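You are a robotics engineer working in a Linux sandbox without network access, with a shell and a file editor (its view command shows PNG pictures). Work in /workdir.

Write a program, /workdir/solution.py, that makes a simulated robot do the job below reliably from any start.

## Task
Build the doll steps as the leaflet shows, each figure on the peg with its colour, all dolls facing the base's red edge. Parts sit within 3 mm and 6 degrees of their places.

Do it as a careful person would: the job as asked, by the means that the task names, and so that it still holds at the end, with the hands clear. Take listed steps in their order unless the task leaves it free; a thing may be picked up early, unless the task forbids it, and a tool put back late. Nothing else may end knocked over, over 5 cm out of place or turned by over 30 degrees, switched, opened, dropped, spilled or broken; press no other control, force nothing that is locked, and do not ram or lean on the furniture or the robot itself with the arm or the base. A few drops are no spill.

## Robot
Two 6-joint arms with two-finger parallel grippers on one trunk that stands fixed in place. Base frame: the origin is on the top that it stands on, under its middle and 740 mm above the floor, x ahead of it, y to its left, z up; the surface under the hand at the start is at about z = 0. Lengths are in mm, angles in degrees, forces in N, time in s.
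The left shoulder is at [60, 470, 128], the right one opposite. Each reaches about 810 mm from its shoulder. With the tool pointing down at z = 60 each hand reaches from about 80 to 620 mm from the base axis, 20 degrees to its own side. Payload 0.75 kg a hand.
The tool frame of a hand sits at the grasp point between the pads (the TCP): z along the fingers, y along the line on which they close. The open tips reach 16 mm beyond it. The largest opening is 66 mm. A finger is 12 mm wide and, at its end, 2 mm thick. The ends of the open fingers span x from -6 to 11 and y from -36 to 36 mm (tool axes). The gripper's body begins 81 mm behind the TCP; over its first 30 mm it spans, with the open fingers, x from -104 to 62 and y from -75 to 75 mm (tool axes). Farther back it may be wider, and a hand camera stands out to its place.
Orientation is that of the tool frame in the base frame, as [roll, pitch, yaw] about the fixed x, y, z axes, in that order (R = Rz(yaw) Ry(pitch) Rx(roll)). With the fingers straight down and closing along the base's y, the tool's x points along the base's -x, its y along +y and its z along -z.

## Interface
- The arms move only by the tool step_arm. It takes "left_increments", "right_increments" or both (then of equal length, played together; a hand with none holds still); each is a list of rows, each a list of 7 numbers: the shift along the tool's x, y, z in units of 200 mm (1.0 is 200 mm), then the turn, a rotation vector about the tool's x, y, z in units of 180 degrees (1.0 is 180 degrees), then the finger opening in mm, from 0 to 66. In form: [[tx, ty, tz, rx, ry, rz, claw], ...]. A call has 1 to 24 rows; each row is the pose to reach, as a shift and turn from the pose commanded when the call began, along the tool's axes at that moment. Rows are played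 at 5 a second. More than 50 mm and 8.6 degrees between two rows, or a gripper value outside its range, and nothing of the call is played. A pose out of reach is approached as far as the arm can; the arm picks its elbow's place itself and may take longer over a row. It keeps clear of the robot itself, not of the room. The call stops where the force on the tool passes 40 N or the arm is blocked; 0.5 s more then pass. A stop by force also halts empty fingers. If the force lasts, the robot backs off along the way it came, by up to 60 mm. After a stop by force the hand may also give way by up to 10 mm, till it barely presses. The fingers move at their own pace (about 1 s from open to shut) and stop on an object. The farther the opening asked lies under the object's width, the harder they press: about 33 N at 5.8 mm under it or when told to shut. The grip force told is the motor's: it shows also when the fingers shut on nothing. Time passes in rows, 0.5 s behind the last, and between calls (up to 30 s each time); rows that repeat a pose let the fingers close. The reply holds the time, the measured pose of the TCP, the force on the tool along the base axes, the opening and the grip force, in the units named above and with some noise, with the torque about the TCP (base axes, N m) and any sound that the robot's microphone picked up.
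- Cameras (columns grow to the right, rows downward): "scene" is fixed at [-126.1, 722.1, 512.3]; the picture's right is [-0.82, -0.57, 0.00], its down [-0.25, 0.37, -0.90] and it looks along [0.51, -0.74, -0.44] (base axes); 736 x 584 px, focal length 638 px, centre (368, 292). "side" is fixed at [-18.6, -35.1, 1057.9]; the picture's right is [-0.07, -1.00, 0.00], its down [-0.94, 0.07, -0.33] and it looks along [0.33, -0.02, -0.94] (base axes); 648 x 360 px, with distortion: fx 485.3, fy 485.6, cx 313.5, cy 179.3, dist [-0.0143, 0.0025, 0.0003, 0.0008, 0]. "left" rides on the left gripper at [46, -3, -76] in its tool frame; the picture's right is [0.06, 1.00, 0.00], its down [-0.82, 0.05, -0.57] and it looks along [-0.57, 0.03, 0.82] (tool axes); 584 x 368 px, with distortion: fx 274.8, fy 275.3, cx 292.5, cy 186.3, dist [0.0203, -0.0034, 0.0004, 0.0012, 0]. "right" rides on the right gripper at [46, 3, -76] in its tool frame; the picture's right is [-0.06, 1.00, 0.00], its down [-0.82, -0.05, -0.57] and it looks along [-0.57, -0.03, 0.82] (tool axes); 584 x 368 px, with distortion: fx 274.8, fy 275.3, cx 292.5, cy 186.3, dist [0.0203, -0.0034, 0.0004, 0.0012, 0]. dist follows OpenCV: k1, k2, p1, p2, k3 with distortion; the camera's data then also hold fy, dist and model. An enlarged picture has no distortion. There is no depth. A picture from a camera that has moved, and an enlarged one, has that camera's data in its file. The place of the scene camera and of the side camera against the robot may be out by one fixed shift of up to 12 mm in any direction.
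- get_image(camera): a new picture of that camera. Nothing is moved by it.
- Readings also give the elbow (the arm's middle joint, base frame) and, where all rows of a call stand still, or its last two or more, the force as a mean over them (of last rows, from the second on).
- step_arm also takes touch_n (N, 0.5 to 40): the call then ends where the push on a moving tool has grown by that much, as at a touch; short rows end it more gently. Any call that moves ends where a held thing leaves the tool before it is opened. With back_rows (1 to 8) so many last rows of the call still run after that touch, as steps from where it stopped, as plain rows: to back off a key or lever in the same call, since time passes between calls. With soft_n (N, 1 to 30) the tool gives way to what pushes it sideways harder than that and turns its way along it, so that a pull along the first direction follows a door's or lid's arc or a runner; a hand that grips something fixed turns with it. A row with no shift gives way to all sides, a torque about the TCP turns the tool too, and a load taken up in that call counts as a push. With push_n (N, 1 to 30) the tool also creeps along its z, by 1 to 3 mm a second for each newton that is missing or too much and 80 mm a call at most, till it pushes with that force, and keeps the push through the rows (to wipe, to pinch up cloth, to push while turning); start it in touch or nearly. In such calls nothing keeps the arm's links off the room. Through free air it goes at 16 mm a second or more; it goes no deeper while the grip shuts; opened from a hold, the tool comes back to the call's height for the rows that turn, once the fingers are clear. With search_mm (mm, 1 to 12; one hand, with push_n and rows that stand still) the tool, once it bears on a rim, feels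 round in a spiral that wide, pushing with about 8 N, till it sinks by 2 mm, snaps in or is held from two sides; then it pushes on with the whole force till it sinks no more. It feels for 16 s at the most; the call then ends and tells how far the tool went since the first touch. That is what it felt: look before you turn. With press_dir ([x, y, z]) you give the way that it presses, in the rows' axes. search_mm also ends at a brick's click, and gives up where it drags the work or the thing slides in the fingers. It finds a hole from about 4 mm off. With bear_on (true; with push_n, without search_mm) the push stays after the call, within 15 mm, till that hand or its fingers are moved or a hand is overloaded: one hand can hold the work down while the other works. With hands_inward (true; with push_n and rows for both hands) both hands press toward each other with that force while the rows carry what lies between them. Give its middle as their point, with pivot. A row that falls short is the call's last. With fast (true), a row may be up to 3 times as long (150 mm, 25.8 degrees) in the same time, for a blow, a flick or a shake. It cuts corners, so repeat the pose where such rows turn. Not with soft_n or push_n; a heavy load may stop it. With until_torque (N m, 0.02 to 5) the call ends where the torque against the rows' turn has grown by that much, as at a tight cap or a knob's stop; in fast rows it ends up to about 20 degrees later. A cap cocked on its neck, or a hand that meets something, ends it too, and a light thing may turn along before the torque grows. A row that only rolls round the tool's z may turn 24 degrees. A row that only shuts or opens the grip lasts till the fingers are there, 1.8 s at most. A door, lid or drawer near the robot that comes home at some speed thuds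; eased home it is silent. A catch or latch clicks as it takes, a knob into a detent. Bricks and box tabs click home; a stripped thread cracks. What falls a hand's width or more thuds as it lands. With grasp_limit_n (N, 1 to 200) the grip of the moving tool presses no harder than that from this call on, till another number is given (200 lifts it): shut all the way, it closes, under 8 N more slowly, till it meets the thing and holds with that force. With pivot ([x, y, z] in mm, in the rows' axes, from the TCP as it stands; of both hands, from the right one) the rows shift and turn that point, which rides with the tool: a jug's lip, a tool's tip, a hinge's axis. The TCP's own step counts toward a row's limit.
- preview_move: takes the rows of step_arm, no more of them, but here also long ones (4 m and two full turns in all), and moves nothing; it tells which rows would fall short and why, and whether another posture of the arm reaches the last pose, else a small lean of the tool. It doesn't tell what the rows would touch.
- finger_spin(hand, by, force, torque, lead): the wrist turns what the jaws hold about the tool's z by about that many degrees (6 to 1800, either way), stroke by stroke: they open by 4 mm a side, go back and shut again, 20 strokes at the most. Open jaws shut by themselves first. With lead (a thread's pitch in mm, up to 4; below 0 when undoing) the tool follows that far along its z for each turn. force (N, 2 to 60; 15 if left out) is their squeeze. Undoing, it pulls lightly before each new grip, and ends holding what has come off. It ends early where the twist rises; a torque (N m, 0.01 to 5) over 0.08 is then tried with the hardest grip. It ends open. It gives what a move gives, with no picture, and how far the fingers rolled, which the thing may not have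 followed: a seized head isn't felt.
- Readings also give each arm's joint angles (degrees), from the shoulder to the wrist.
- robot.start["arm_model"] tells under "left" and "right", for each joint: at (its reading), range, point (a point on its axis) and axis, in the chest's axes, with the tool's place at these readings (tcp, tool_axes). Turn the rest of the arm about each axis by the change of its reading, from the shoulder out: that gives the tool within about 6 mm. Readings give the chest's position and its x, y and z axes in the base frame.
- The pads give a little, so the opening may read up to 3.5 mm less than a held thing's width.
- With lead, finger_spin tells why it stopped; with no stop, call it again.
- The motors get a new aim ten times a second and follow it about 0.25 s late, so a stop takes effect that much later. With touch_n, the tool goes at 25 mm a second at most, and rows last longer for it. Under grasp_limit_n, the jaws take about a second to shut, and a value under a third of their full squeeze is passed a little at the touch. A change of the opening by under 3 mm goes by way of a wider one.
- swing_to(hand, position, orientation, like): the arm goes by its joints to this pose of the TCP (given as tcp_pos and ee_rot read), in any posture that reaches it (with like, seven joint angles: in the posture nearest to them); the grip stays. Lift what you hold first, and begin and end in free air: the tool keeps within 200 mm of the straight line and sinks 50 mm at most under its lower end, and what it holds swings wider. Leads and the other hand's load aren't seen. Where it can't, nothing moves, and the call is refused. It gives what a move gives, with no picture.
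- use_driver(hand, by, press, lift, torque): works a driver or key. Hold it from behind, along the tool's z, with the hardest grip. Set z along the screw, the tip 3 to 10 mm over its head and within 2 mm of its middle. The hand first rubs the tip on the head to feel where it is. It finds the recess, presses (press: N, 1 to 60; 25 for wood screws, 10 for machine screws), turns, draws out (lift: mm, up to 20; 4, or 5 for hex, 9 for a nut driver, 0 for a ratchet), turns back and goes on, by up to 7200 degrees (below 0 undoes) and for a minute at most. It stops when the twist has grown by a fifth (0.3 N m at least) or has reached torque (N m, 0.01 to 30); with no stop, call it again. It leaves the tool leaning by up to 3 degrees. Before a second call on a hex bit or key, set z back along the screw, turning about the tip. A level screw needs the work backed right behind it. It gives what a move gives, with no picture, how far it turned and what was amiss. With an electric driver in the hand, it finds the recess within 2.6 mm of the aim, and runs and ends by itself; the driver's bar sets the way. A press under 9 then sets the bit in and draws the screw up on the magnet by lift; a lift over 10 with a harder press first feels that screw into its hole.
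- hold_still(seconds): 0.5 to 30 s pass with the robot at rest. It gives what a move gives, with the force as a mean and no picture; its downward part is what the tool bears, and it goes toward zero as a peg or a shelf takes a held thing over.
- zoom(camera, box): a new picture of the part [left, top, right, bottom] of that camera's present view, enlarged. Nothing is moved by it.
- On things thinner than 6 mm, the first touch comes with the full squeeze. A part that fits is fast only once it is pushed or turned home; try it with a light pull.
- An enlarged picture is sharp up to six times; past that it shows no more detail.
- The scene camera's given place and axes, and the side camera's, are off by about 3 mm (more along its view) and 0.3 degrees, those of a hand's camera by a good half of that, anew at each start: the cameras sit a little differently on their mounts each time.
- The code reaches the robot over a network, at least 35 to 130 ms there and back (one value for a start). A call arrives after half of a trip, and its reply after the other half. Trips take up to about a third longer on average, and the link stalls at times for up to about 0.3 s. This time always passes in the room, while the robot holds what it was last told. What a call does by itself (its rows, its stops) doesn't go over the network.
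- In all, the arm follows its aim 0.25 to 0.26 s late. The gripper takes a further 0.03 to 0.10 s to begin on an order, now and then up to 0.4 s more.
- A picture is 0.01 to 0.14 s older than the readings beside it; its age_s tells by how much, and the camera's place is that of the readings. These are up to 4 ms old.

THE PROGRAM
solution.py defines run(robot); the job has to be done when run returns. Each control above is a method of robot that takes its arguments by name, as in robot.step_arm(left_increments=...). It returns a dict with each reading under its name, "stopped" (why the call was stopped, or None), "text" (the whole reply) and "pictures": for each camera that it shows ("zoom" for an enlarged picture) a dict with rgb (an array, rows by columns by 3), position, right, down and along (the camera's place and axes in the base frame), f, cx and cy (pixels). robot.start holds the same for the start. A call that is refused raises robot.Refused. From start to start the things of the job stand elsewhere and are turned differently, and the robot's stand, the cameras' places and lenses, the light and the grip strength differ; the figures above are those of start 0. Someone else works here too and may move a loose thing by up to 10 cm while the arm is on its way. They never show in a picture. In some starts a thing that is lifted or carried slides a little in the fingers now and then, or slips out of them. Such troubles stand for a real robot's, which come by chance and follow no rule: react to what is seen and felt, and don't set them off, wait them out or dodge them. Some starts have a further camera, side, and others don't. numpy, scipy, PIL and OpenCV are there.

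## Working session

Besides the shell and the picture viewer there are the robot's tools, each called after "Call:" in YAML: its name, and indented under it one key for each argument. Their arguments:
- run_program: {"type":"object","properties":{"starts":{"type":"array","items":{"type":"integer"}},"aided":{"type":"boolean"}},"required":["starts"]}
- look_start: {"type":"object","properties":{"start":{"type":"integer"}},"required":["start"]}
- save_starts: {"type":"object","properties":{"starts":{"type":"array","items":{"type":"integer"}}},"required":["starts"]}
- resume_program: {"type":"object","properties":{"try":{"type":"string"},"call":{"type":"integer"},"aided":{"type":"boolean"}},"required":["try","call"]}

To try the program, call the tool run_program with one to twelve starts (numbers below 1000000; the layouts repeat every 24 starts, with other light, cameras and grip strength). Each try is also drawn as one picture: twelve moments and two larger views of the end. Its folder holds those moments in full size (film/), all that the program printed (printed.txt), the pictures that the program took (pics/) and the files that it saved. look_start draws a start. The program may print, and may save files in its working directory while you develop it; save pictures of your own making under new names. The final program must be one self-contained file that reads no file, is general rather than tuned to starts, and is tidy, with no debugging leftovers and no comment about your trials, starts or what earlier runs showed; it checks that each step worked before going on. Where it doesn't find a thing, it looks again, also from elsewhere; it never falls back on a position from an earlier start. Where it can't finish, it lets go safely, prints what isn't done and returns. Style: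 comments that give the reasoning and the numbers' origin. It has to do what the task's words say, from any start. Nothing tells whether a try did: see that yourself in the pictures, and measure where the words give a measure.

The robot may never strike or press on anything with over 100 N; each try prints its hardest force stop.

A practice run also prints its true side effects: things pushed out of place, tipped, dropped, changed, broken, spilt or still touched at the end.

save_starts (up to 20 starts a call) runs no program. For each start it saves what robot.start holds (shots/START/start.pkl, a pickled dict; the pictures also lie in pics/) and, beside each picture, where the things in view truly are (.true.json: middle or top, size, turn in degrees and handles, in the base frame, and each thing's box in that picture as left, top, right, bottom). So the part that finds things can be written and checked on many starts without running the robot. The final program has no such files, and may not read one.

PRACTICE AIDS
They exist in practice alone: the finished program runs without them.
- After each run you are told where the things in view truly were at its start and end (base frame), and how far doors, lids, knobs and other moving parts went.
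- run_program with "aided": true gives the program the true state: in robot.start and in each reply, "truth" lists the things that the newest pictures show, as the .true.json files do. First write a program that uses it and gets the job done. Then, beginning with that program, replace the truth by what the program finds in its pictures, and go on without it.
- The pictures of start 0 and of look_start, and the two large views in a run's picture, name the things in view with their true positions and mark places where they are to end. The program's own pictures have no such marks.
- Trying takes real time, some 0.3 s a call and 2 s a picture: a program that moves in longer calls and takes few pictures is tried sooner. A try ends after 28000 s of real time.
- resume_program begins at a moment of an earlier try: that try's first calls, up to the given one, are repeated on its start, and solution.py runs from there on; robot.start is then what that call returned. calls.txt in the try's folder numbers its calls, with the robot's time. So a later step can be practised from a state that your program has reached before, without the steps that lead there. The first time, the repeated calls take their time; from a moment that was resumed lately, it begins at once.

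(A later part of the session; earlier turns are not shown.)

View /workdir/view/a.png

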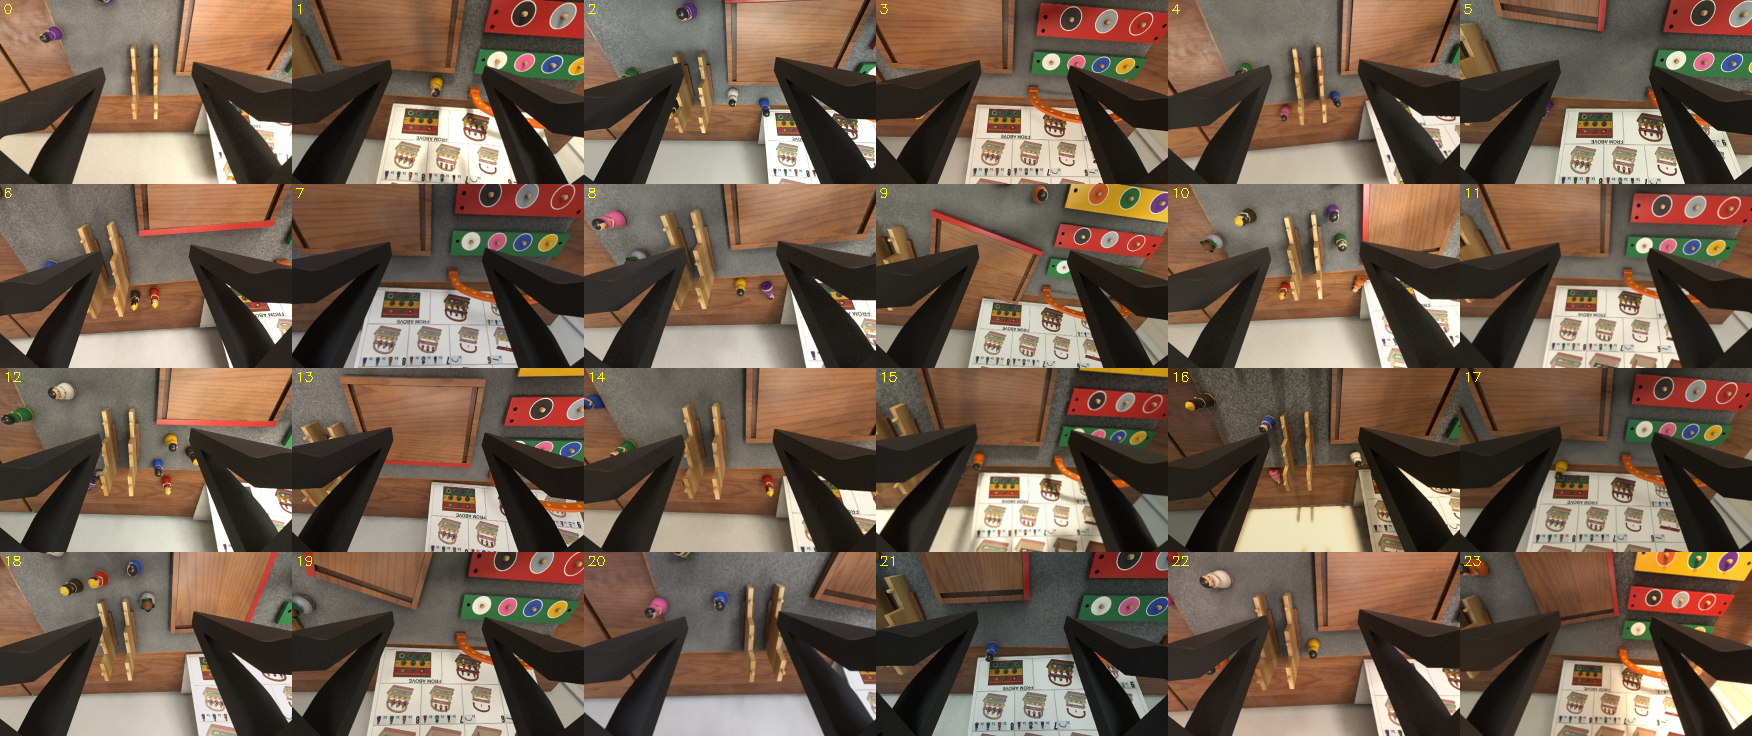

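```bash
cd /workdir && ls -la . src tools runs view | head -120
```

```text
.:
total 44
drwxr-xr-x  9 agent agent 4096 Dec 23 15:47 .
drwxr-xr-x 22 root  root  4096 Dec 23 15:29 ..
drwxr-xr-x  2 agent agent 4096 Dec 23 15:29 pics
drwxr-xr-x  7 agent agent 4096 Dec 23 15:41 runs
drwxr-xr-x 26 agent agent 4096 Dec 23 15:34 shots
-rw-r--r--  1 agent agent 2157 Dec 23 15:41 solution.py
drwxr-xr-x  2 agent agent 4096 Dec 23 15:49 src
drwxr-xr-x  3 agent agent 4096 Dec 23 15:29 start0
drwxr-xr-x  3 agent agent 4096 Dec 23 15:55 tools
drwxr-xr-x  4 agent agent 4096 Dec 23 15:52 view

runs:
total 28
drwxr-xr-x 7 agent agent 4096 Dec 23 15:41 .
drwxr-xr-x 9 agent agent 4096 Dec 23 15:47 ..
drwxr-xr-x 3 agent agent 4096 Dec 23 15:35 003_start5
drwxr-xr-x 4 agent agent 4096 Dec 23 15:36 004_start18
drwxr-xr-x 4 agent agent 4096 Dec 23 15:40 005_start0
drwxr-xr-x 4 agent agent 4096 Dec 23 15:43 006_start14
drwxr-xr-x 4 agent agent 4096 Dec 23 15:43 006_start15

src:
total 36
drwxr-xr-x 2 agent agent  4096 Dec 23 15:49 .
drwxr-xr-x 9 agent agent  4096 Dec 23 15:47 ..
-rw-r--r-- 1 agent agent  2168 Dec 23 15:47 a_math.py
-rw-r--r-- 1 agent agent  8261 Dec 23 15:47 b_shape.py
-rw-r--r-- 1 agent agent 10614 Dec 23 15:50 d_sight.py

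tools:
total 72
drwxr-xr-x 3 agent agent 4096 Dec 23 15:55 .
drwxr-xr-x 9 agent agent 4096 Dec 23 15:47 ..
drwxr-xr-x 2 agent agent 4096 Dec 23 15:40 __pycache__
-rw-r--r-- 1 agent agent 2745 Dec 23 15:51 ba.py
-rw-r--r-- 1 agent agent 1392 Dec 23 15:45 bp.py
-rw-r--r-- 1 agent agent 1534 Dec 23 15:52 cal.py
-rw-r--r-- 1 agent agent  285 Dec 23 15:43 ex.py
-rw-r--r-- 1 agent agent 1723 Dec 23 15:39 kin.py
-rw-r--r-- 1 agent agent  648 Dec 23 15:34 mont.py
-rw-r--r-- 1 agent agent  840 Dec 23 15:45 ortho.py
-rw-r--r-- 1 agent agent 3117 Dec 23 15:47 pmodel.py
-rw-r--r-- 1 agent agent  590 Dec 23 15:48 t1.py
-rw-r--r-- 1 agent agent  889 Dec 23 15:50 t2.py
-rw-r--r-- 1 agent agent  356 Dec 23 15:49 t3.py
-rw-r--r-- 1 agent agent  450 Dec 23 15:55 t4.py
-rw-r--r-- 1 agent agent  674 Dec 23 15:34 truths.py
-rw-r--r-- 1 agent agent  822 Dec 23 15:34 truths2.py
-rw-r--r-- 1 agent agent 1907 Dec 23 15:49 util.py

view:
total 5876
drwxr-xr-x 4 agent agent    4096 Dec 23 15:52 .
drwxr-xr-x 9 agent agent    4096 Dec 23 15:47 ..
drwxr-xr-x 2 agent agent    4096 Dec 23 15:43 006_start14
drwxr-xr-x 2 agent agent    4096 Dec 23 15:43 006_start15
-rw-r--r-- 1 agent agent 2139303 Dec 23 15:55 a.png
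-rw-r--r-- 1 agent agent 3831923 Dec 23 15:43 b.png
-rw-r--r-- 1 agent agent    1513 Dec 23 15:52 dims.pkl
-rw-r--r-- 1 agent agent    3115 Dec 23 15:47 mask_left.png
-rw-r--r-- 1 agent agent    2879 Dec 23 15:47 mask_right.png
-rw-r--r-- 1 agent agent    8446 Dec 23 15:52 poses.pkl
```

```bash
cd /workdir && cat src/a_math.py src/b_shape.py src/d_sight.py
```

```text
import cv2
import numpy as np
from scipy.ndimage import gaussian_filter1d
from scipy.spatial.transform import Rotation

cv2.setNumThreads(1)

# --------------------------------------------------------------------------------------
# Poses: 4 x 4 matrices, lengths in mm, angles in radians (DEG converts).
# --------------------------------------------------------------------------------------
DEG = np.pi / 180


def rot_x(a):
    c, s = np.cos(a), np.sin(a)
    return np.array([[1.0, 0, 0], [0, c, -s], [0, s, c]])


def rot_y(a):
    c, s = np.cos(a), np.sin(a)
    return np.array([[c, 0, s], [0, 1.0, 0], [-s, 0, c]])


def rot_z(a):
    c, s = np.cos(a), np.sin(a)
    return np.array([[c, -s, 0], [s, c, 0], [0, 0, 1.0]])


def pose(R=None, p=(0, 0, 0)):
    T = np.eye(4)
    if R is not None:
        T[:3, :3] = R
    T[:3, 3] = p
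    return T


def shift(x=0.0, y=0.0, z=0.0):
    return pose(None, (x, y, z))


def flat(x, y, z, yaw):
    """The pose of something that stands level."""
    return pose(rot_z(yaw), (x, y, z))


def inv(T):
    return pose(T[:3, :3].T, -T[:3, :3].T @ T[:3, 3])


def apply(T, points):
    return np.asarray(points, float) @ T[:3, :3].T + T[:3, 3]


def small(x):
    """Six numbers (shift, rotation vector) as a pose."""
    return pose(cv2.Rodrigues(np.array(x[3:6], float))[0], x[:3])


def six(T):
    """The inverse of small()."""
    return np.r_[T[:3, 3], Rotation.from_matrix(T[:3, :3]).as_rotvec()]


def between(A, B, share):
    """The pose at that share of the straight way from A to B."""
    return A @ small(six(inv(A) @ B) * share)


def gap(A, B):
    """How far two poses lie apart, as (mm, degrees)."""
    x = six(inv(A) @ B)
    return np.linalg.norm(x[:3]), np.linalg.norm(x[3:]) / DEG


def yaw_of(T):
    return np.arctan2(T[1, 0] - T[0, 1], T[0, 0] + T[1, 1])


def wrap(a):
    return (a + np.pi) % (2 * np.pi) - np.pi


def unit(v):
    return v / (np.linalg.norm(v, axis=-1, keepdims=True) + 1e-12)


def spread(mm, degrees):
    """Six standard deviations, for shifts along and turns about x, y and z."""
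    return np.r_[np.broadcast_to(mm, 3), np.broadcast_to(degrees, 3) * DEG].astype(float)
from a_math import *

# --------------------------------------------------------------------------------------
# Shapes: unions of boxes and upright cone sections. One model serves to predict the edges
# that a camera sees, to tell what hides what, and to keep the hands clear.
# --------------------------------------------------------------------------------------
(NOTHING, WOOD, PALE, FELT, RED, GREEN, YELLOW, ORANGE, WHITE, PINK, BLUE, PURPLE, BLACK, GREY,
 SKIN, HOLE) = range(16)


class Shape:
    def __init__(self):
        self.boxes, self.cones = [], []

    def box(self, paint, xs, ys, zs, frame=np.eye(4)):
        ends = np.array([xs, ys, zs], float)
        self.boxes.append((paint, frame @ shift(*ends.mean(1)), abs(ends[:, 1] - ends[:, 0]) / 2))
        return self

    def lathe(self, x, y, profile):
        """A turned solid. Each (z, radius, paint) begins a section that ends at the next."""
        for (z0, r0, paint), (z1, r1, _) in zip(profile, profile[1:]):
            if z1 > z0:
                self.cones.append((paint, x, y, z0, z1, r0, r1))
        return self

    def disc(self, paint, x, y, z0, z1, radius):
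        return self.lathe(x, y, [(z0, radius, paint), (z1, radius, paint)])

    def done(self):
        """Tabulates the solids, and points 1 mm apart along all their edges."""
        self.paint = np.array([b[0] for b in self.boxes] + [c[0] for c in self.cones], int)
        self.R = np.array([b[1][:3, :3] for b in self.boxes]).reshape(-1, 3, 3)
        self.middle = np.array([b[1][:3, 3] for b in self.boxes]).reshape(-1, 3)
        self.half = np.array([b[2] for b in self.boxes]).reshape(-1, 3)
        self.cone = np.array([c[1:] for c in self.cones], float).reshape(-1, 6).T
        points, along = [], []
        for _, T, half in self.boxes:
            for axis in range(3):
                n = int(2 * half[axis] + 0.63)
                for a, b in ((1, 1), (1, -1), (-1, 1), (-1, -1)):
                    p = np.tile(np.roll([0, a, b], axis) * half, (n, 1))
                    p[:, axis] = ((np.arange(n) + 0.5) / n * 2 - 1) * half[axis]
                    points.append(apply(T, p))
                    along.append(np.tile(T[:3, axis], (n, 1)))
        rims = {(x, y, z, r) for _, x, y, z0, z1, r0, r1 in self.cones for z, r in ((z0, r0), (z1, r1))}
        for x, y, z, r in sorted(rims):
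            a = np.linspace(0, 2 * np.pi, int(6.3 * r + 0.63), endpoint=False)
            points.append(np.c_[x + r * np.cos(a), y + r * np.sin(a), np.full(len(a), z)])
            along.append(np.c_[-np.sin(a), np.cos(a), 0 * a])
        self.points, self.along = np.vstack(points), np.vstack(along)
        self.lo, self.hi = self.points.min(0), self.points.max(0)
        self.centre, self.radius = (self.lo + self.hi) / 2, np.linalg.norm(self.hi - self.lo) / 2
        return self

    def edges(self, eye):
        """Edge points and their directions, with the cones' outlines as seen from the eye."""
        x, y, z0, z1, r0, r1 = self.cone
        points, along = [self.points], [self.along]
        slope = (r1 - r0) / (z1 - z0)
        cosine = (r0 + slope * (eye[2] - z0)) / (np.hypot(eye[0] - x, eye[1] - y) + 1e-9)
        length = np.hypot(z1 - z0, r1 - r0)
        for i in np.flatnonzero((abs(cosine) < 1) & (length > 0.9)):
            n = int(length[i] + 0.63)
            t = (np.arange(n)[:, None] + 0.5) / n
            for sign in (1, -1):
                a = np.arctan2(eye[1] - y[i], eye[0] - x[i]) + sign * np.arccos(cosine[i])
                p = np.array([x[i] + r0[i] * np.cos(a), y[i] + r0[i] * np.sin(a), z0[i]])
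                q = np.array([x[i] + r1[i] * np.cos(a), y[i] + r1[i] * np.sin(a), z1[i]])
                points.append(p + t * (q - p))
                along.append(np.tile((q - p) / length[i], (n, 1)))
        return np.vstack(points), np.vstack(along)

    def cast(self, eye, rays):
        """Where rays from the eye first hit: distance (inf if not), paint, surface normal."""
        hits, rows = [], np.arange(len(rays))
        with np.errstate(divide="ignore", invalid="ignore"):
            if self.boxes:
                o = np.einsum("mji,mj->im", self.R, eye - self.middle)
                d = [rays @ self.R[:, :, k].T + 1e-12 for k in range(3)]
                enter = [(-np.sign(d[k]) * self.half[:, k] - o[k]) / d[k] for k in range(3)]
                leave = [enter[k] + 2 * self.half[:, k] / abs(d[k]) for k in range(3)]
                t = np.maximum(np.maximum(enter[0], enter[1]), enter[2])
                hits.append(np.where((t > 0) & (t <= np.minimum(np.minimum(leave[0], leave[1]), leave[2])),
                                     t, np.inf))
            if self.cones:
                x, y, z0, z1, r0, r1 = self.cone
                slope = (r1 - r0) / (z1 - z0)
                ox, oy, radius = eye[0] - x, eye[1] - y, r0 + slope * (eye[2] - z0)
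                dx, dy, dz = rays[:, :1], rays[:, 1:2], rays[:, 2:] + 1e-12
                a = dx * dx + dy * dy - (slope * dz) ** 2
                b = ox * dx + oy * dy - radius * slope * dz
                wall = (-b - np.sqrt(b * b - a * (ox * ox + oy * oy - radius * radius))) / a
                z = eye[2] + wall * dz
                wall = np.where((z >= z0) & (z <= z1) & (wall > 0), wall, np.inf)
                lid = (np.where(dz < 0, z1, z0) - eye[2]) / dz
                inside = (ox + lid * dx) ** 2 + (oy + lid * dy) ** 2 <= np.where(dz < 0, r1, r0) ** 2
                lid = np.where(inside & (lid > 0), lid, np.inf)
                hits.append(np.minimum(wall, lid))
        hits = np.hstack(hits)
        first = hits.argmin(1)
        t = hits[rows, first]
        normal = np.zeros((len(rays), 3))
        i = np.flatnonzero(np.isfinite(t) & (first < len(self.boxes)))
        if len(i):
            normal[i] = self.R[first[i], :, np.argmax([e[i, first[i]] for e in enter], 0)]
        i = np.flatnonzero(np.isfinite(t) & (first >= len(self.boxes)))
        if len(i):
            c = first[i] - len(self.boxes)
            out = unit(eye[:2] + t[i, None] * rays[i, :2] - np.c_[x[c], y[c]])
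            normal[i] = np.where((lid[i, c] < wall[i, c])[:, None], [0, 0, 1.0], unit(np.c_[out, -slope[c]]))
        normal *= -np.sign(np.sum(normal * rays, 1, keepdims=True))
        return t, np.where(np.isfinite(t), self.paint[first], NOTHING), normal

    def distance(self, points):
        """The distance of each point from the shape, below zero inside it."""
        parts = []
        if self.boxes:
            offset = np.einsum("mji,mj->im", self.R, self.middle)
            d = [abs(points @ self.R[:, :, k].T - offset[k]) - self.half[:, k] for k in range(3)]
            parts.append(np.sqrt(sum(np.maximum(e, 0) ** 2 for e in d))
                         + np.minimum(np.maximum(np.maximum(d[0], d[1]), d[2]), 0))
        if self.cones:
            x, y, z0, z1, r0, r1 = self.cone
            z = points[:, 2:]
            radius = r0 + (r1 - r0) * np.clip((z - z0) / (z1 - z0), 0, 1)
            dr = np.hypot(points[:, :1] - x, points[:, 1:2] - y) - radius
            dz = np.maximum(z0 - z, z - z1)
            parts.append(np.hypot(np.maximum(dr, 0), np.maximum(dz, 0)) + np.minimum(np.maximum(dr, dz), 0))
        return np.hstack(parts).min(1)


class Body:
    """A shape at a pose in the base frame."""

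    def __init__(self, name, shape, T):
        self.name, self.shape, self.T = name, shape, T

    def at(self, T):
        return Body(self.name, self.shape, T)


def cast(bodies, eye, rays):
    """Shape.cast over many bodies, with unit rays in the base frame."""
    t, paint, normal = np.full(len(rays), np.inf), np.zeros(len(rays), int), np.zeros((len(rays), 3))
    for body in bodies:
        R = body.T[:3, :3]
        o, d = R.T @ (eye - body.T[:3, 3]), rays @ R + 1e-12
        a, b = (body.shape.lo - 0.5 - o) / d, (body.shape.hi + 0.5 - o) / d
        enter, leave = np.minimum(a, b).max(1), np.maximum(a, b).min(1)
        i = np.flatnonzero((enter < leave) & (leave > 0) & (enter < t))
        if len(i):
            ti, pi, ni = body.shape.cast(o, d[i])
            nearer = ti < t[i]
            i = i[nearer]
            t[i], paint[i], normal[i] = ti[nearer], pi[nearer], ni[nearer] @ R.T
    return t, paint, normal
from b_shape import *


class View:
    """One picture. mount is the camera's pose in the frame of the tool that carries it."""

    def __init__(self, picture, mount, hidden=None):
        self.rgb = np.asarray(picture["rgb"], np.float32)
        self.f, self.c = picture["f"], np.array([picture["cx"], picture["cy"]]) - 0.5
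        self.size = np.array(self.rgb.shape[1::-1])
        self.mount = mount
        self.free = np.ones(self.rgb.shape[:2], bool) if hidden is None else ~hidden

    def project(self, X):
        """Points in the camera's frame to pixels."""
        return self.f * X[..., :2] / np.maximum(X[..., 2:], 1e-6) + self.c

    def rays(self, pixels):
        xy = (pixels - self.c) / self.f
        return unit(np.concatenate([xy, np.ones_like(xy[..., :1])], -1))

    def usable(self, pixels):
        at = np.rint(np.clip(pixels, 0, self.size - 1)).astype(int)
        return np.all((pixels > 1) & (pixels < self.size - 2), -1) & self.free[at[..., 1], at[..., 0]]

    def sample(self, pixels):
        return cv2.remap(self.rgb, pixels.astype(np.float32), None, cv2.INTER_LINEAR,
                         borderMode=cv2.BORDER_REPLICATE)


def chroma(rgb):
    """Colour without brightness: red against green, and yellow against blue."""
    r, g, b = rgb[..., 0], rgb[..., 1], rgb[..., 2]
    return np.stack([r - g, (r + g - 2 * b) / 1.732], -1) / (np.maximum(np.maximum(r, g), b) + 20)[..., None]


COLOURS = np.zeros((16, 3)) + 128
COLOURS[[WOOD, PALE, RED, GREEN, YELLOW, ORANGE, PINK, BLUE, PURPLE, SKIN]] = [
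    (170, 115, 80), (200, 155, 90), (190, 38, 42), (40, 125, 65), (225, 180, 40), (205, 88, 24),
    (225, 105, 165), (45, 80, 185), (100, 45, 150), (220, 175, 135)]
TINT = chroma(COLOURS)


def likeness(rgb, paint):
    """From 0 to 1, whether a colour can be that paint. Gloss pales a paint but keeps its hue."""
    seen, tint = chroma(rgb), TINT[paint]
    strength = np.clip(np.sum(seen * tint, -1) / (np.sum(tint * tint, -1) + 1e-9), 0.6, 1.2)
    miss = np.sum((seen - strength[..., None] * tint) ** 2, -1)
    return np.where((paint == NOTHING) | (paint == HOLE), 0.8, 0.1 + 0.9 * np.exp(-miss / (2 * 0.13 ** 2)))


def visible_edges(view, camera, body, scene, spacing):
    """The body's edge points that should show in the view, about spacing pixels apart.

    Gives the points (body frame), their pixels, the edge's normal in the picture, and the
    paints behind and ahead along that normal.
    """
    to_camera = inv(camera) @ body.T
    points, along = body.shape.edges(inv(to_camera)[:3, 3])
    X = apply(to_camera, points)
    pixels = view.project(X)
    run = view.project(X + 0.1 * along @ to_camera[:3, :3].T) - pixels
    # The golden ratio thins the points evenly, however long an edge looks.
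    keep = (np.arange(len(X)) * 0.618034 % 1 < np.linalg.norm(run, axis=1) * 10 / spacing)
    keep &= (X[:, 2] > 15) & view.usable(pixels)
    points, pixels, depth = points[keep], pixels[keep], np.linalg.norm(X[keep], axis=1)
    normal = unit(run[keep][:, ::-1] * [1, -1])
    # Four rays across the edge: it has to be in front, part two different surfaces, and
    # have no other edge within two pixels that would blur into it.
    across = pixels + np.array([-1.4, -0.3, 0.3, 1.4])[:, None, None] * normal
    t, paint, face = cast(scene, camera[:3, 3], view.rays(across.reshape(-1, 2)) @ camera[:3, :3].T)
    t, paint, face = np.minimum(t, 1e4).reshape(4, -1), paint.reshape(4, -1), face.reshape(4, -1, 3)

    def alike(a, b, step):
        smooth = (np.sum(face[a] * face[b], 1) > 0.75) & (abs(t[a] - t[b]) < step * depth / view.f)
        return (paint[a] == paint[b]) & (smooth | (paint[a] == NOTHING))

    good = abs(np.minimum(t[1], t[2]) - depth) < 0.5 + 4 * depth / view.f
    good &= ~alike(1, 2, 8) & alike(0, 1, 20) & alike(2, 3, 20)
    return points[good], pixels[good], normal[good], paint[1, good], paint[2, good]


def edge_peaks(view, pixels, normal, behind, ahead, reach):
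    """For each edge point, the weight of a real edge at each half pixel along its normal."""
    offsets = np.arange(-2 * reach - 4, 2 * reach + 5) / 2
    line = pixels[:, None] + offsets[:, None] * normal[:, None]
    sideways = (normal[:, ::-1] * [1, -1])[:, None]
    # The mean of five parallel lines quiets the grain of the felt and of the camera.
    rgb = sum(view.sample(line + k * sideways) for k in (-2.4, -1.2, 0, 1.2, 2.4)) / 5
    change = np.linalg.norm(rgb[:, 4:] - rgb[:, :-4], axis=2)
    top = (change[:, 1:-1] > change[:, :-2]) & (change[:, 1:-1] >= change[:, 2:])
    i, j = np.nonzero(top & view.usable(line[:, 3:-3]))
    j = j + 1
    low, mid, high = change[i, j - 1], change[i, j], change[i, j + 1]
    where = j + 0.5 * (low - high) / (low - 2 * mid + high)
    first, second = rgb[i, np.maximum(j - 2, 0)], rgb[i, np.minimum(j + 6, len(offsets) - 1)]
    contrast = mid / (np.linalg.norm(first + second, axis=1) / 2 + 40)
    weight = contrast ** 3 / (contrast ** 3 + 0.15 ** 3)
    weight *= likeness(first, behind[i]) * likeness(second, ahead[i])
    # Where a line crosses many edges, finding one of them says little.
    weight /= np.maximum(np.bincount(i, weight, len(pixels)) / (1 + reach / 15), 1)[i]
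    table = np.zeros((2,) + change.shape)
    table[0, i, j], table[1, i, j] = weight, weight * (where / 2 - reach - 1)
    return table


def best_match(table, J, start, sigma, tries, rng):
    """The change of the unknowns (in units of their spread) that lays the edges on the peaks.

    J gives each edge point's shift in pixels per unit. From several random guesses, each
    point is drawn to the peaks near it, with "near" narrowing from round to round.
    """
    count, width = table.shape[1:]
    rows, reach = np.arange(count), (width - 1) / 4
    x = np.vstack([np.zeros(len(start)), rng.normal(size=(tries - 1, len(start))) - start])
    outer = (J[:, :, None] * J[:, None, :]).reshape(count, -1)
    for blur in sigma:
        mass, moment = gaussian_filter1d(table, 2 * blur, axis=2, mode="constant") * (5 * blur)
        # Neighbouring points share their errors (light, blur), so each counts for less.
        trust = 1 / (4 * blur * blur)
        for _ in range(3):
            moved = x @ J.T
            at = np.clip(np.rint(2 * (moved + reach)).astype(int), 0, width - 1)
            near = mass[rows, at] * (abs(moved) < reach + 1)
            weight = trust * near / (near + 0.15)
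            target = moment[rows, at] / (mass[rows, at] + 1e-9)
            H = (weight @ outer).reshape(-1, len(start), len(start)) + np.eye(len(start))
            x = np.linalg.solve(H, ((weight * target) @ J - start)[..., None])[..., 0]
        score = np.log1p(near / 0.15).sum(1) - np.sum((x + start) ** 2, 1)
        order = np.argsort(-score)[:max(6, len(x) // 2)]
        x, H, near = x[order], H[order], near[order]
    return x[0], H[0], near[0]


class Fit:
    """The result of fit(): tool is the tool's true pose; for each body's name, T is its pose,
    seen the number of its edge points that should show and support the share of them found."""


def fit(views, tool, tool_spread, free, fixed=(), others=(), held=(), wide=True):
    """Moves the tool and the free bodies, given as (body, spread), until their edges match.

    Fixed bodies help to place the tool; others only hide things. Free bodies that are also
    in held ride with the tool. Spreads are standard deviations in each thing's own frame.
    """
    rng = np.random.default_rng(0)
    scale = np.concatenate([tool_spread] + [s for _, s in free])
    active = np.flatnonzero(scale > 0)
    state = np.zeros(len(scale))

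    def arrange():
        change = (state * scale).reshape(-1, 6)
        now = tool @ small(change[0])
        return now, [b.at((now @ inv(tool) @ b.T if b in held else b.T) @ small(c))
                     for (b, _), c in zip(free, change[1:])]

    for stage in range(0 if wide else 1, 4):
        now, moving = arrange()
        tracked = moving + list(fixed)
        scene = tracked + list(others)
        found, rows, owner = [], [], []
        for view in views:
            camera = now @ view.mount
            for k, body in enumerate(tracked):
                if not in_sight(view, camera, body):
                    continue
                points, pixels, normal, *paints = visible_edges(view, camera, body, scene, 6 if stage else 9)
                if not len(points):
                    continue
                X = apply(inv(camera) @ body.T, points)
                pull = np.c_[normal, -np.sum(normal * X[:, :2], 1) / X[:, 2]] * view.f / X[:, 2:]
                J = np.zeros((len(X), len(scale)))
                if k >= len(free) or free[k][0] not in held:
                    g = pull @ view.mount[:3, :3].T
                    J[:, :6] = -np.c_[g, np.cross(apply(view.mount, X), g)]
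                if k < len(free):
                    g = pull @ (inv(camera) @ body.T)[:3, :3]
                    J[:, 6 * k + 6:6 * k + 12] = np.c_[g, np.cross(points, g)]
                found.append((view, pixels, normal, *paints))
                rows.append((J * scale)[:, active])
                owner += [k] * len(X)
        near, H = np.zeros(0), np.eye(len(active))
        if not found:
            owner = []
            break
        J = np.vstack(rows)
        doubt = np.percentile(np.linalg.norm(J, axis=1), 80)
        reach = int(np.clip(2.5 * doubt, 5, 70)) if stage == 0 else (int(np.clip(doubt, 5, 9)), 4, 3)[stage - 1]
        table = np.concatenate([edge_peaks(*f, reach) for f in found], 1)
        blurs = [b for b in (12, 7, 4, 2.4, 1.4, 0.8) if b <= max(reach / 3, 0.8)]
        step, H, near = best_match(table, J, state[active], blurs, (64, 1, 1, 1)[stage], rng)
        state[active] += step
    result = Fit()
    result.tool, moving = arrange()
    result.T = {b.name: b.T for b in moving}
    owner = np.array(owner, int)
    result.seen = {b.name: int(np.sum(owner == k)) for k, b in enumerate(tracked)}
    result.support = {b.name: np.sum(near[owner == k] > 0.15) / max(result.seen[b.name], 1)
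                      for k, b in enumerate(tracked)}
    result.score = np.log1p(near / 0.15).sum() - state @ state
    result.covariance = np.zeros((len(scale), len(scale)))
    result.covariance[np.ix_(active, active)] = np.linalg.inv(H) * np.outer(scale[active], scale[active])
    return result


def in_sight(view, camera, body):
    X = apply(inv(camera) @ body.T, body.shape.centre)
    margin = body.shape.radius * 1.6
    return np.all((X[:2] > -view.c / view.f * X[2] - margin)
                  & (X[:2] < (view.size - view.c) / view.f * X[2] + margin))
```

```bash
cd /workdir && cat tools/kin.py tools/util.py tools/pmodel.py tools/cal.py; cat solution.py
```

```text
import numpy as np
from scipy.spatial.transform import Rotation as Rot
def Rz(a): c,s=np.cos(a),np.sin(a); return np.array([[c,-s,0],[s,c,0],[0,0,1.]])
def Ry(a): c,s=np.cos(a),np.sin(a); return np.array([[c,0,s],[0,1.,0],[-s,0,c]])
def Rx(a): c,s=np.cos(a),np.sin(a); return np.array([[1.,0,0],[0,c,-s],[0,s,c]])
def T_(R,p):
    T=np.eye(4);T[:3,:3]=R;T[:3,3]=p;return T
def inv(T): return T_(T[:3,:3].T,-T[:3,:3].T@T[:3,3])
def rd(r,h): return T_(Rot.from_euler('xyz',r[h+'_ee_rot'],degrees=True).as_matrix(),r[h+'_tcp_pos'])
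SG={'left':np.array([-1,1,1,-1,1,-1]),'right':np.ones(6)}
def jq(r,h): return np.radians(np.array(r[h+'_joint angles'])[[0,1,3,4,5,6]])*SG[h]
L1=np.hypot(300,59.55);A1=np.arctan2(59.55,300);L2=300.;L3=199.7
def sh(h): return np.array([60,470. if h=='left' else -470.,128.])
def fk(h,q):
    R=Rz(q[0]);p=sh(h)+R@Ry(q[1]+A1)@[0,0,L1];R=R@Ry(q[1]+q[2]);p=p+R@[0,0,L2]
    R=R@Rz(q[3])@Ry(q[4])@Rz(q[5]);return T_(R,p+R@[0,0,L3])
def ik(h,T):
    w=T[:3,3]-L3*T[:3,2]-sh(h);q0=np.arctan2(w[1],w[0]);r=np.hypot(w[0],w[1]);d=np.linalg.norm(w)
    c=(d*d-L1*L1-L2*L2)/(2*L1*L2)
    if abs(c)>1: return None
    e=np.arccos(c);a=np.arctan2(r,w[2])-np.arctan2(L2*np.sin(e),L1+L2*np.cos(e))
    q1=a-A1;q2=e+A1;M=(Rz(q0)@Ry(q1+q2)).T@T[:3,:3]
    return np.array([q0,q1,q2,np.arctan2(M[1,2],M[0,2]),np.arccos(np.clip(M[2,2],-1,1)),np.arctan2(M[2,1],-M[2,0])])
def row(T0,T,g):
    D=inv(T0)@T;return list(D[:3,3]/200)+list(Rot.from_matrix(D[:3,:3]).as_rotvec()/np.pi)+[g]
def down(p,yaw=0,tilt=0,tdir=0):
    "tool down, yaw about z; then tilted by tilt so that it points toward heading tdir"
    yaw,tilt,tdir=np.radians([yaw,tilt,tdir])
    return T_(Rz(tdir)@Ry(-tilt)@Rz(-tdir)@Rz(yaw)@Ry(np.pi),p)
import sys,pickle;sys.path[:0]=['/workdir/src','/workdir/tools']
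from d_sight import *
np.set_printoptions(precision=2,suppress=True,linewidth=220)
def rd(r,h): return pose(Rotation.from_euler('xyz',r[h+'_ee_rot'],degrees=True).as_matrix(),r[h+'_tcp_pos'])
def campose(p):
    R=np.array([p['right'],p['down'],p['along']]).T;u,_,v=np.linalg.svd(R);return pose(u@v,p['position'])
def undist(p):
    if 'dist' not in p: return p
    K=np.array([[p['f'],0,p['cx']-.5],[0,p['fy'],p['cy']-.5],[0,0,1]]);K2=K.copy();K2[1,1]=p['f']
    q=dict(p);q['rgb']=cv2.undistort(p['rgb'],K,np.array(p['dist']),None,K2);return q
def overlay(view,tool,bodies,sc=2,spacing=3,others=()):
    I=cv2.resize(np.clip(view.rgb,0,255).astype('uint8')[...,::-1],None,fx=sc,fy=sc,interpolation=cv2.INTER_CUBIC)
    cam=tool@view.mount
    for b in bodies:
        if not in_sight(view,cam,b): continue
        px=visible_edges(view,cam,b,list(bodies)+list(others),spacing)[1]
        for u in px: cv2.circle(I,tuple(np.rint(((u+.5)*sc-.5)*4).astype(int)),2*sc//2,(255,255,0),-1,cv2.LINE_AA,2)
    return I
def sheet(ims,cols,out='/workdir/view/a.png',labels=None):
    h=max(i.shape[0] for i in ims);w=max(i.shape[1] for i in ims);M=np.zeros(((len(ims)+cols-1)//cols*h,cols*w,3),'uint8')
    for k,i in enumerate(ims):
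        i=i.copy()
        if labels is not None: cv2.putText(i,str(labels[k]),(3,13),0,0.45,(0,255,255),1)
        M[k//cols*h:k//cols*h+i.shape[0],k%cols*w:k%cols*w+i.shape[1]]=i
    cv2.imwrite(out,M)
def fmask(v,w,grow=1.5):
    m=np.zeros(v.rgb.shape[:2],'uint8')
    for s in(-1,1):
        P=np.array([[x,s*y,z] for x,y,z in [(9+grow,w/2-grow,16+grow),(-3,w/2-grow,16+grow),(-14,w/2-grow,-55),(31+grow,w/2-grow,-50),(9+grow,w/2+3,16+grow),(20,w/2+25,-50),(-14,w/2+25,-55)]])
        u=v.project(apply(inv(v.mount),P));cv2.fillConvexPoly(m,cv2.convexHull(np.rint(u).astype('int32')),1)
    v.free=m==0;return v
import sys;sys.path.insert(0,'/workdir/src')
from b_shape import *
D=dict(bx=128.,by=93.,bh=20.,gy=81.5,gy2=81.5,g0=107.,g1=117.,gd=10.,rh=20.,rx=128.,
 st=4.5,sy=81.,s1=27.,s2=27.,h1=34.,h2=70.,h3=106.,d1=-60.,d2=-6.,d3=48.,dr=3.,dh=13.,
 tx=124.,ty=26.,th=8.,hx=112.,hy=-6.,ay=16.,hr=3.5,p1=28.,p2=84.,p3=66.,py=-6.,R1=19.2,R0=17.6,pr=3.6,ph=8.,
 tf=-142.,tb=176.,tl=-427.,tr=427.,rim=6.,railx=50.,rail0=5.,rail1=11.,railh=8.,
 aa=112.,ab=100.,az=12.,aw=8.,at=4.5,fx=10.,fy=8.,fh=10.,ky=12.,kx=13.,kh=10.,ay0=150.,tz=9.)
def base(d):
    s=Shape();g=d
    s.box(RED,(-g['rx'],g['rx']),(-g['by'],-g['gy']),(0,g['rh']))
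    s.box(WOOD,(-g['bx'],g['bx']),(g['gy2'],g['by']),(0,g['bh']))
    ys=(-g['gy'],g['gy2'])
    s.box(WOOD,(-g['g0'],g['g0']),ys,(0,g['bh']))
    for k in(-1,1):
        s.box(WOOD,(k*g['g0'],k*g['g1']),ys,(0,g['bh']-g['gd']));s.box(WOOD,(k*g['g1'],k*g['bx']),ys,(0,g['bh']))
    return s.done()
def side(g):
    s=Shape();ys=[-g['sy'],-g['s1'],g['s2'],g['sy']]
    for i in range(3):
        h=g['h%d'%(i+1)];s.box(PALE,(-g['st'],g['st']),ys[i:i+2],(0,h))
        s.lathe(0,g['d%d'%(i+1)],[(h,g['dr'],PALE),(h+g['dh']-3,g['dr'],PALE),(h+g['dh'],g['dr']-1.3,PALE)])
    return s.done()
def tread(g,c):
    s=Shape();h=g['th'];s.box(c,(-g['tx'],g['tx']),(-g['ty'],g['ty']),(0,h))
    P={GREEN:zip([-g['p2'],-g['p1'],g['p1'],g['p2']],[YELLOW,BLUE,PINK,WHITE]),YELLOW:zip([-g['p3'],0,g['p3']],[PURPLE,GREEN,ORANGE]),RED:zip([-g['p3'],0,g['p3']],[RED,GREY,BLACK])}[c]
    for x,m in P:
        s.disc(WHITE,x,g['py'],h,h+.02,g['R1']).disc(m,x,g['py'],h+.02,h+.04,g['R0'])
        s.lathe(x,g['py'],[(h,g['pr'],PALE),(h+g['ph']-2.5,g['pr'],PALE),(h+g['ph'],g['pr']-1.2,PALE)])
    for k in(-1,1):
        for y in [g['hy']]+([g['ay']] if c==RED else []): s.disc(HOLE,k*g['hx'],y,h,h+.02,g['hr'])
    return s.done()
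def tray(g):
    s=Shape();s.box(WOOD,(g['tl'],g['tr']),(g['tf'],g['tb']),(0,17.5));r=g['rim']
    s.box(FELT,(g['tl']+r,g['tr']-r),(g['tf']+r,g['tb']-r),(17,18))
    for x in (185,240):
        for k in(-1,1): s.box(WOOD,(x+k*g['rail0'],x+k*g['rail1']),(92-g['railx'],92+g['railx']),(18,18+g['railh']))
    for x in(-295-112,-295+112): s.box(WOOD,(x-g['kx'],x+g['kx']),(g['ay0']-g['ky'],g['ay0']+g['ky']),(18,18+g['kh']))
    return s.done()
def arch(g):
    s=Shape();a=np.linspace(0,np.pi,25);c=np.c_[g['aa']*np.cos(a),g['az']+g['ab']*np.sin(a)]
    for p,q in zip(c,c[1:]):
        m=(p+q)/2;L=np.linalg.norm(q-p)/2+.3
        s.box(ORANGE,(-L,L),(-g['at'],g['at']),(-g['aw'],g['aw']),pose(rot_y(-np.arctan2(*(q-p)[::-1])),(m[0],0,m[1])))
    for x in(-112,112): s.box(ORANGE,(x-g['fx'],x+g['fx']),(-g['fy'],g['fy']),(0,g['fh']))
    return s.done()
def scene(g,K=flat(329,-2,0,-90*DEG)):
    S=side(g)
    return [Body('tray',tray(g),K),Body('base',base(g),K@shift(0,0,18)),Body('s1',S,K@shift(185,92,18)),Body('s2',S,K@shift(240,92,18)),
      Body('green',tread(g,GREEN),K@shift(-295,66,18+g['tz'])),Body('red',tread(g,RED),K@shift(-295,-18,18+g['tz'])),Body('yellow',tread(g,YELLOW),K@shift(-295,-102,18+g['tz'])),
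      Body('arch',arch(g),K@shift(-295,g['ay0'],18+g['kh']))]
from util import *
import kin
from scipy.optimize import least_squares
P=pickle.load(open('view/poses.pkl','rb'));LL={r:pickle.load(open(f'runs/{r}/log.pkl','rb')) for r in {p[0] for p in P}}
def grav(h,q):
    def U(q):
        R=rot_z(q[0]);e=R@rot_y(q[1]+kin.A1)@[0,0,kin.L1];R=R@rot_y(q[1]+q[2]);w=e+R@[0,0,300];R=R@rot_z(q[3])@rot_y(q[4])@rot_z(q[5])
        return (0.8*e[2]/2+0.7*(e[2]+w[2])/2+0.9*(w+R@[-8,0,75])[2])*9.81e-3
    return -np.array([(U(q+1e-5*np.eye(6)[i])-U(q))/1e-5 for i in range(6)])
for run in sorted(LL):
  for hand in('right','left'):
    D=[]
    for rn,i,tool in P:
        h,T,r,ps=LL[run][i]
        if rn!=run or h!=hand: continue
        q=kin.ik(h,rd(r,h));D.append((q,tool,grav(h,q),q-kin.ik(h,T)))
    for name,mask in(('off',[1]*6+[0]*18),('off+mount',[1]*12+[0]*12),('+grav',[1]*18+[0]*6),('+base',[1]*24)):
        s=np.r_[np.ones(6)*3*DEG,spread(1.5,.2),np.array([0,.3,.5,1,1,1])*DEG,spread(2,.3)]*mask
        def res(x,raw=False):
            p=x*s;o=[six(inv(pose(None,kin.sh(hand))@small(p[18:24])@pose(None,-kin.sh(hand))@kin.fk(hand,q+p[:6]+p[12:18]*g)@small(p[6:12]))@tool) for q,tool,g,_ in D]
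            return np.array(o) if raw else np.r_[(np.array(o)/spread(1,.25)).ravel(),x]
        x=least_squares(res,np.zeros(24)).x;o=res(x,True);p=x*s
        print(run[-2:],hand,name,'rms',o[:,:3].std(0),o[:,3:].std(0)/DEG,'off',p[:6]/DEG,'m',p[6:9],'g',p[12:18]/DEG if mask[12] else '')
    if run[-2:]=='14':
        for (q,t,g,dq),e in zip(D,o): print('    ',e[:3],e[3:]/DEG,g,dq/DEG)
import sys,time,pickle
sys.path.insert(0,'/workdir/tools')
from kin import *
np.set_printoptions(precision=2,suppress=True,linewidth=200)
def run(robot):
    log=[]
    def sw(h,T):
        assert ik(h,T) is not None,T
        try: r=robot.swing_to(hand=h,position=list(T[:3,3]),orientation=list(Rot.from_matrix(T[:3,:3]).as_euler('xyz',degrees=True)))
        except robot.Refused as e: print('refused',T[:3,3],e);return
        if r['stopped']: print(r['stopped'])
        return r
    def view(h,p,yaw,tilt=0,tdir=None,zooms=()):
        T=down(p,yaw,tilt,yaw if tdir is None else tdir)
        if ik(h,T) is None: print('unreach',p);return
        r=sw(h,T)
        if r is None: return
        r=robot.hold_still(seconds=0.5)
        ps=[robot.get_image(camera=h)['pictures'][h]]
        for z in zooms: ps.append(robot.zoom(camera=h,box=z)['pictures']['zoom'])
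        log.append((h,T,{k:v for k,v in r.items() if k!='pictures'},ps))
    Z=[[146,0,438,184]]
    sw('left',down([250,400,280],0))
    view('right',[330,-120,250],60)
    view('right',[300,-60,130],90,zooms=Z)
    view('right',[250,-100,120],0,zooms=Z)
    view('right',[250,-20,110],0,zooms=Z)
    view('right',[300,-120,190],0,zooms=Z)
    view('right',[420,-200,200],0,zooms=Z)
    view('right',[420,-300,170],90,30,zooms=Z)
    view('right',[420,-280,190],90,0,zooms=Z)
    view('right',[400,-130,200],-90,20,zooms=Z)
    view('right',[300,-210,150],0,30,zooms=Z)
    view('right',[230,-290,130],90,20,zooms=Z)
    view('right',[150,-200,130],90,30,zooms=Z)
    view('right',[300,-300,300],0)
    view('right',[200,-300,300],90)
    sw('right',down([250,-350,280],0))
    view('left',[250,290,250],0)
    view('left',[200,290,130],0,zooms=Z)
    view('left',[290,290,130],0,zooms=Z)
    view('left',[330,290,130],0,40,zooms=Z)
    view('left',[380,380,120],0,30,zooms=Z)
    view('left',[380,200,120],0,30,zooms=Z)
    view('left',[310,420,120],-90,10,zooms=Z)
    view('left',[310,170,120],-90,10,zooms=Z)
    view('left',[310,100,120],-90,10,zooms=Z)
    view('left',[250,100,120],0,0,zooms=Z)
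    view('left',[280,100,250],-40,0,zooms=Z)
    pickle.dump(log,open('log.pkl','wb'))
```

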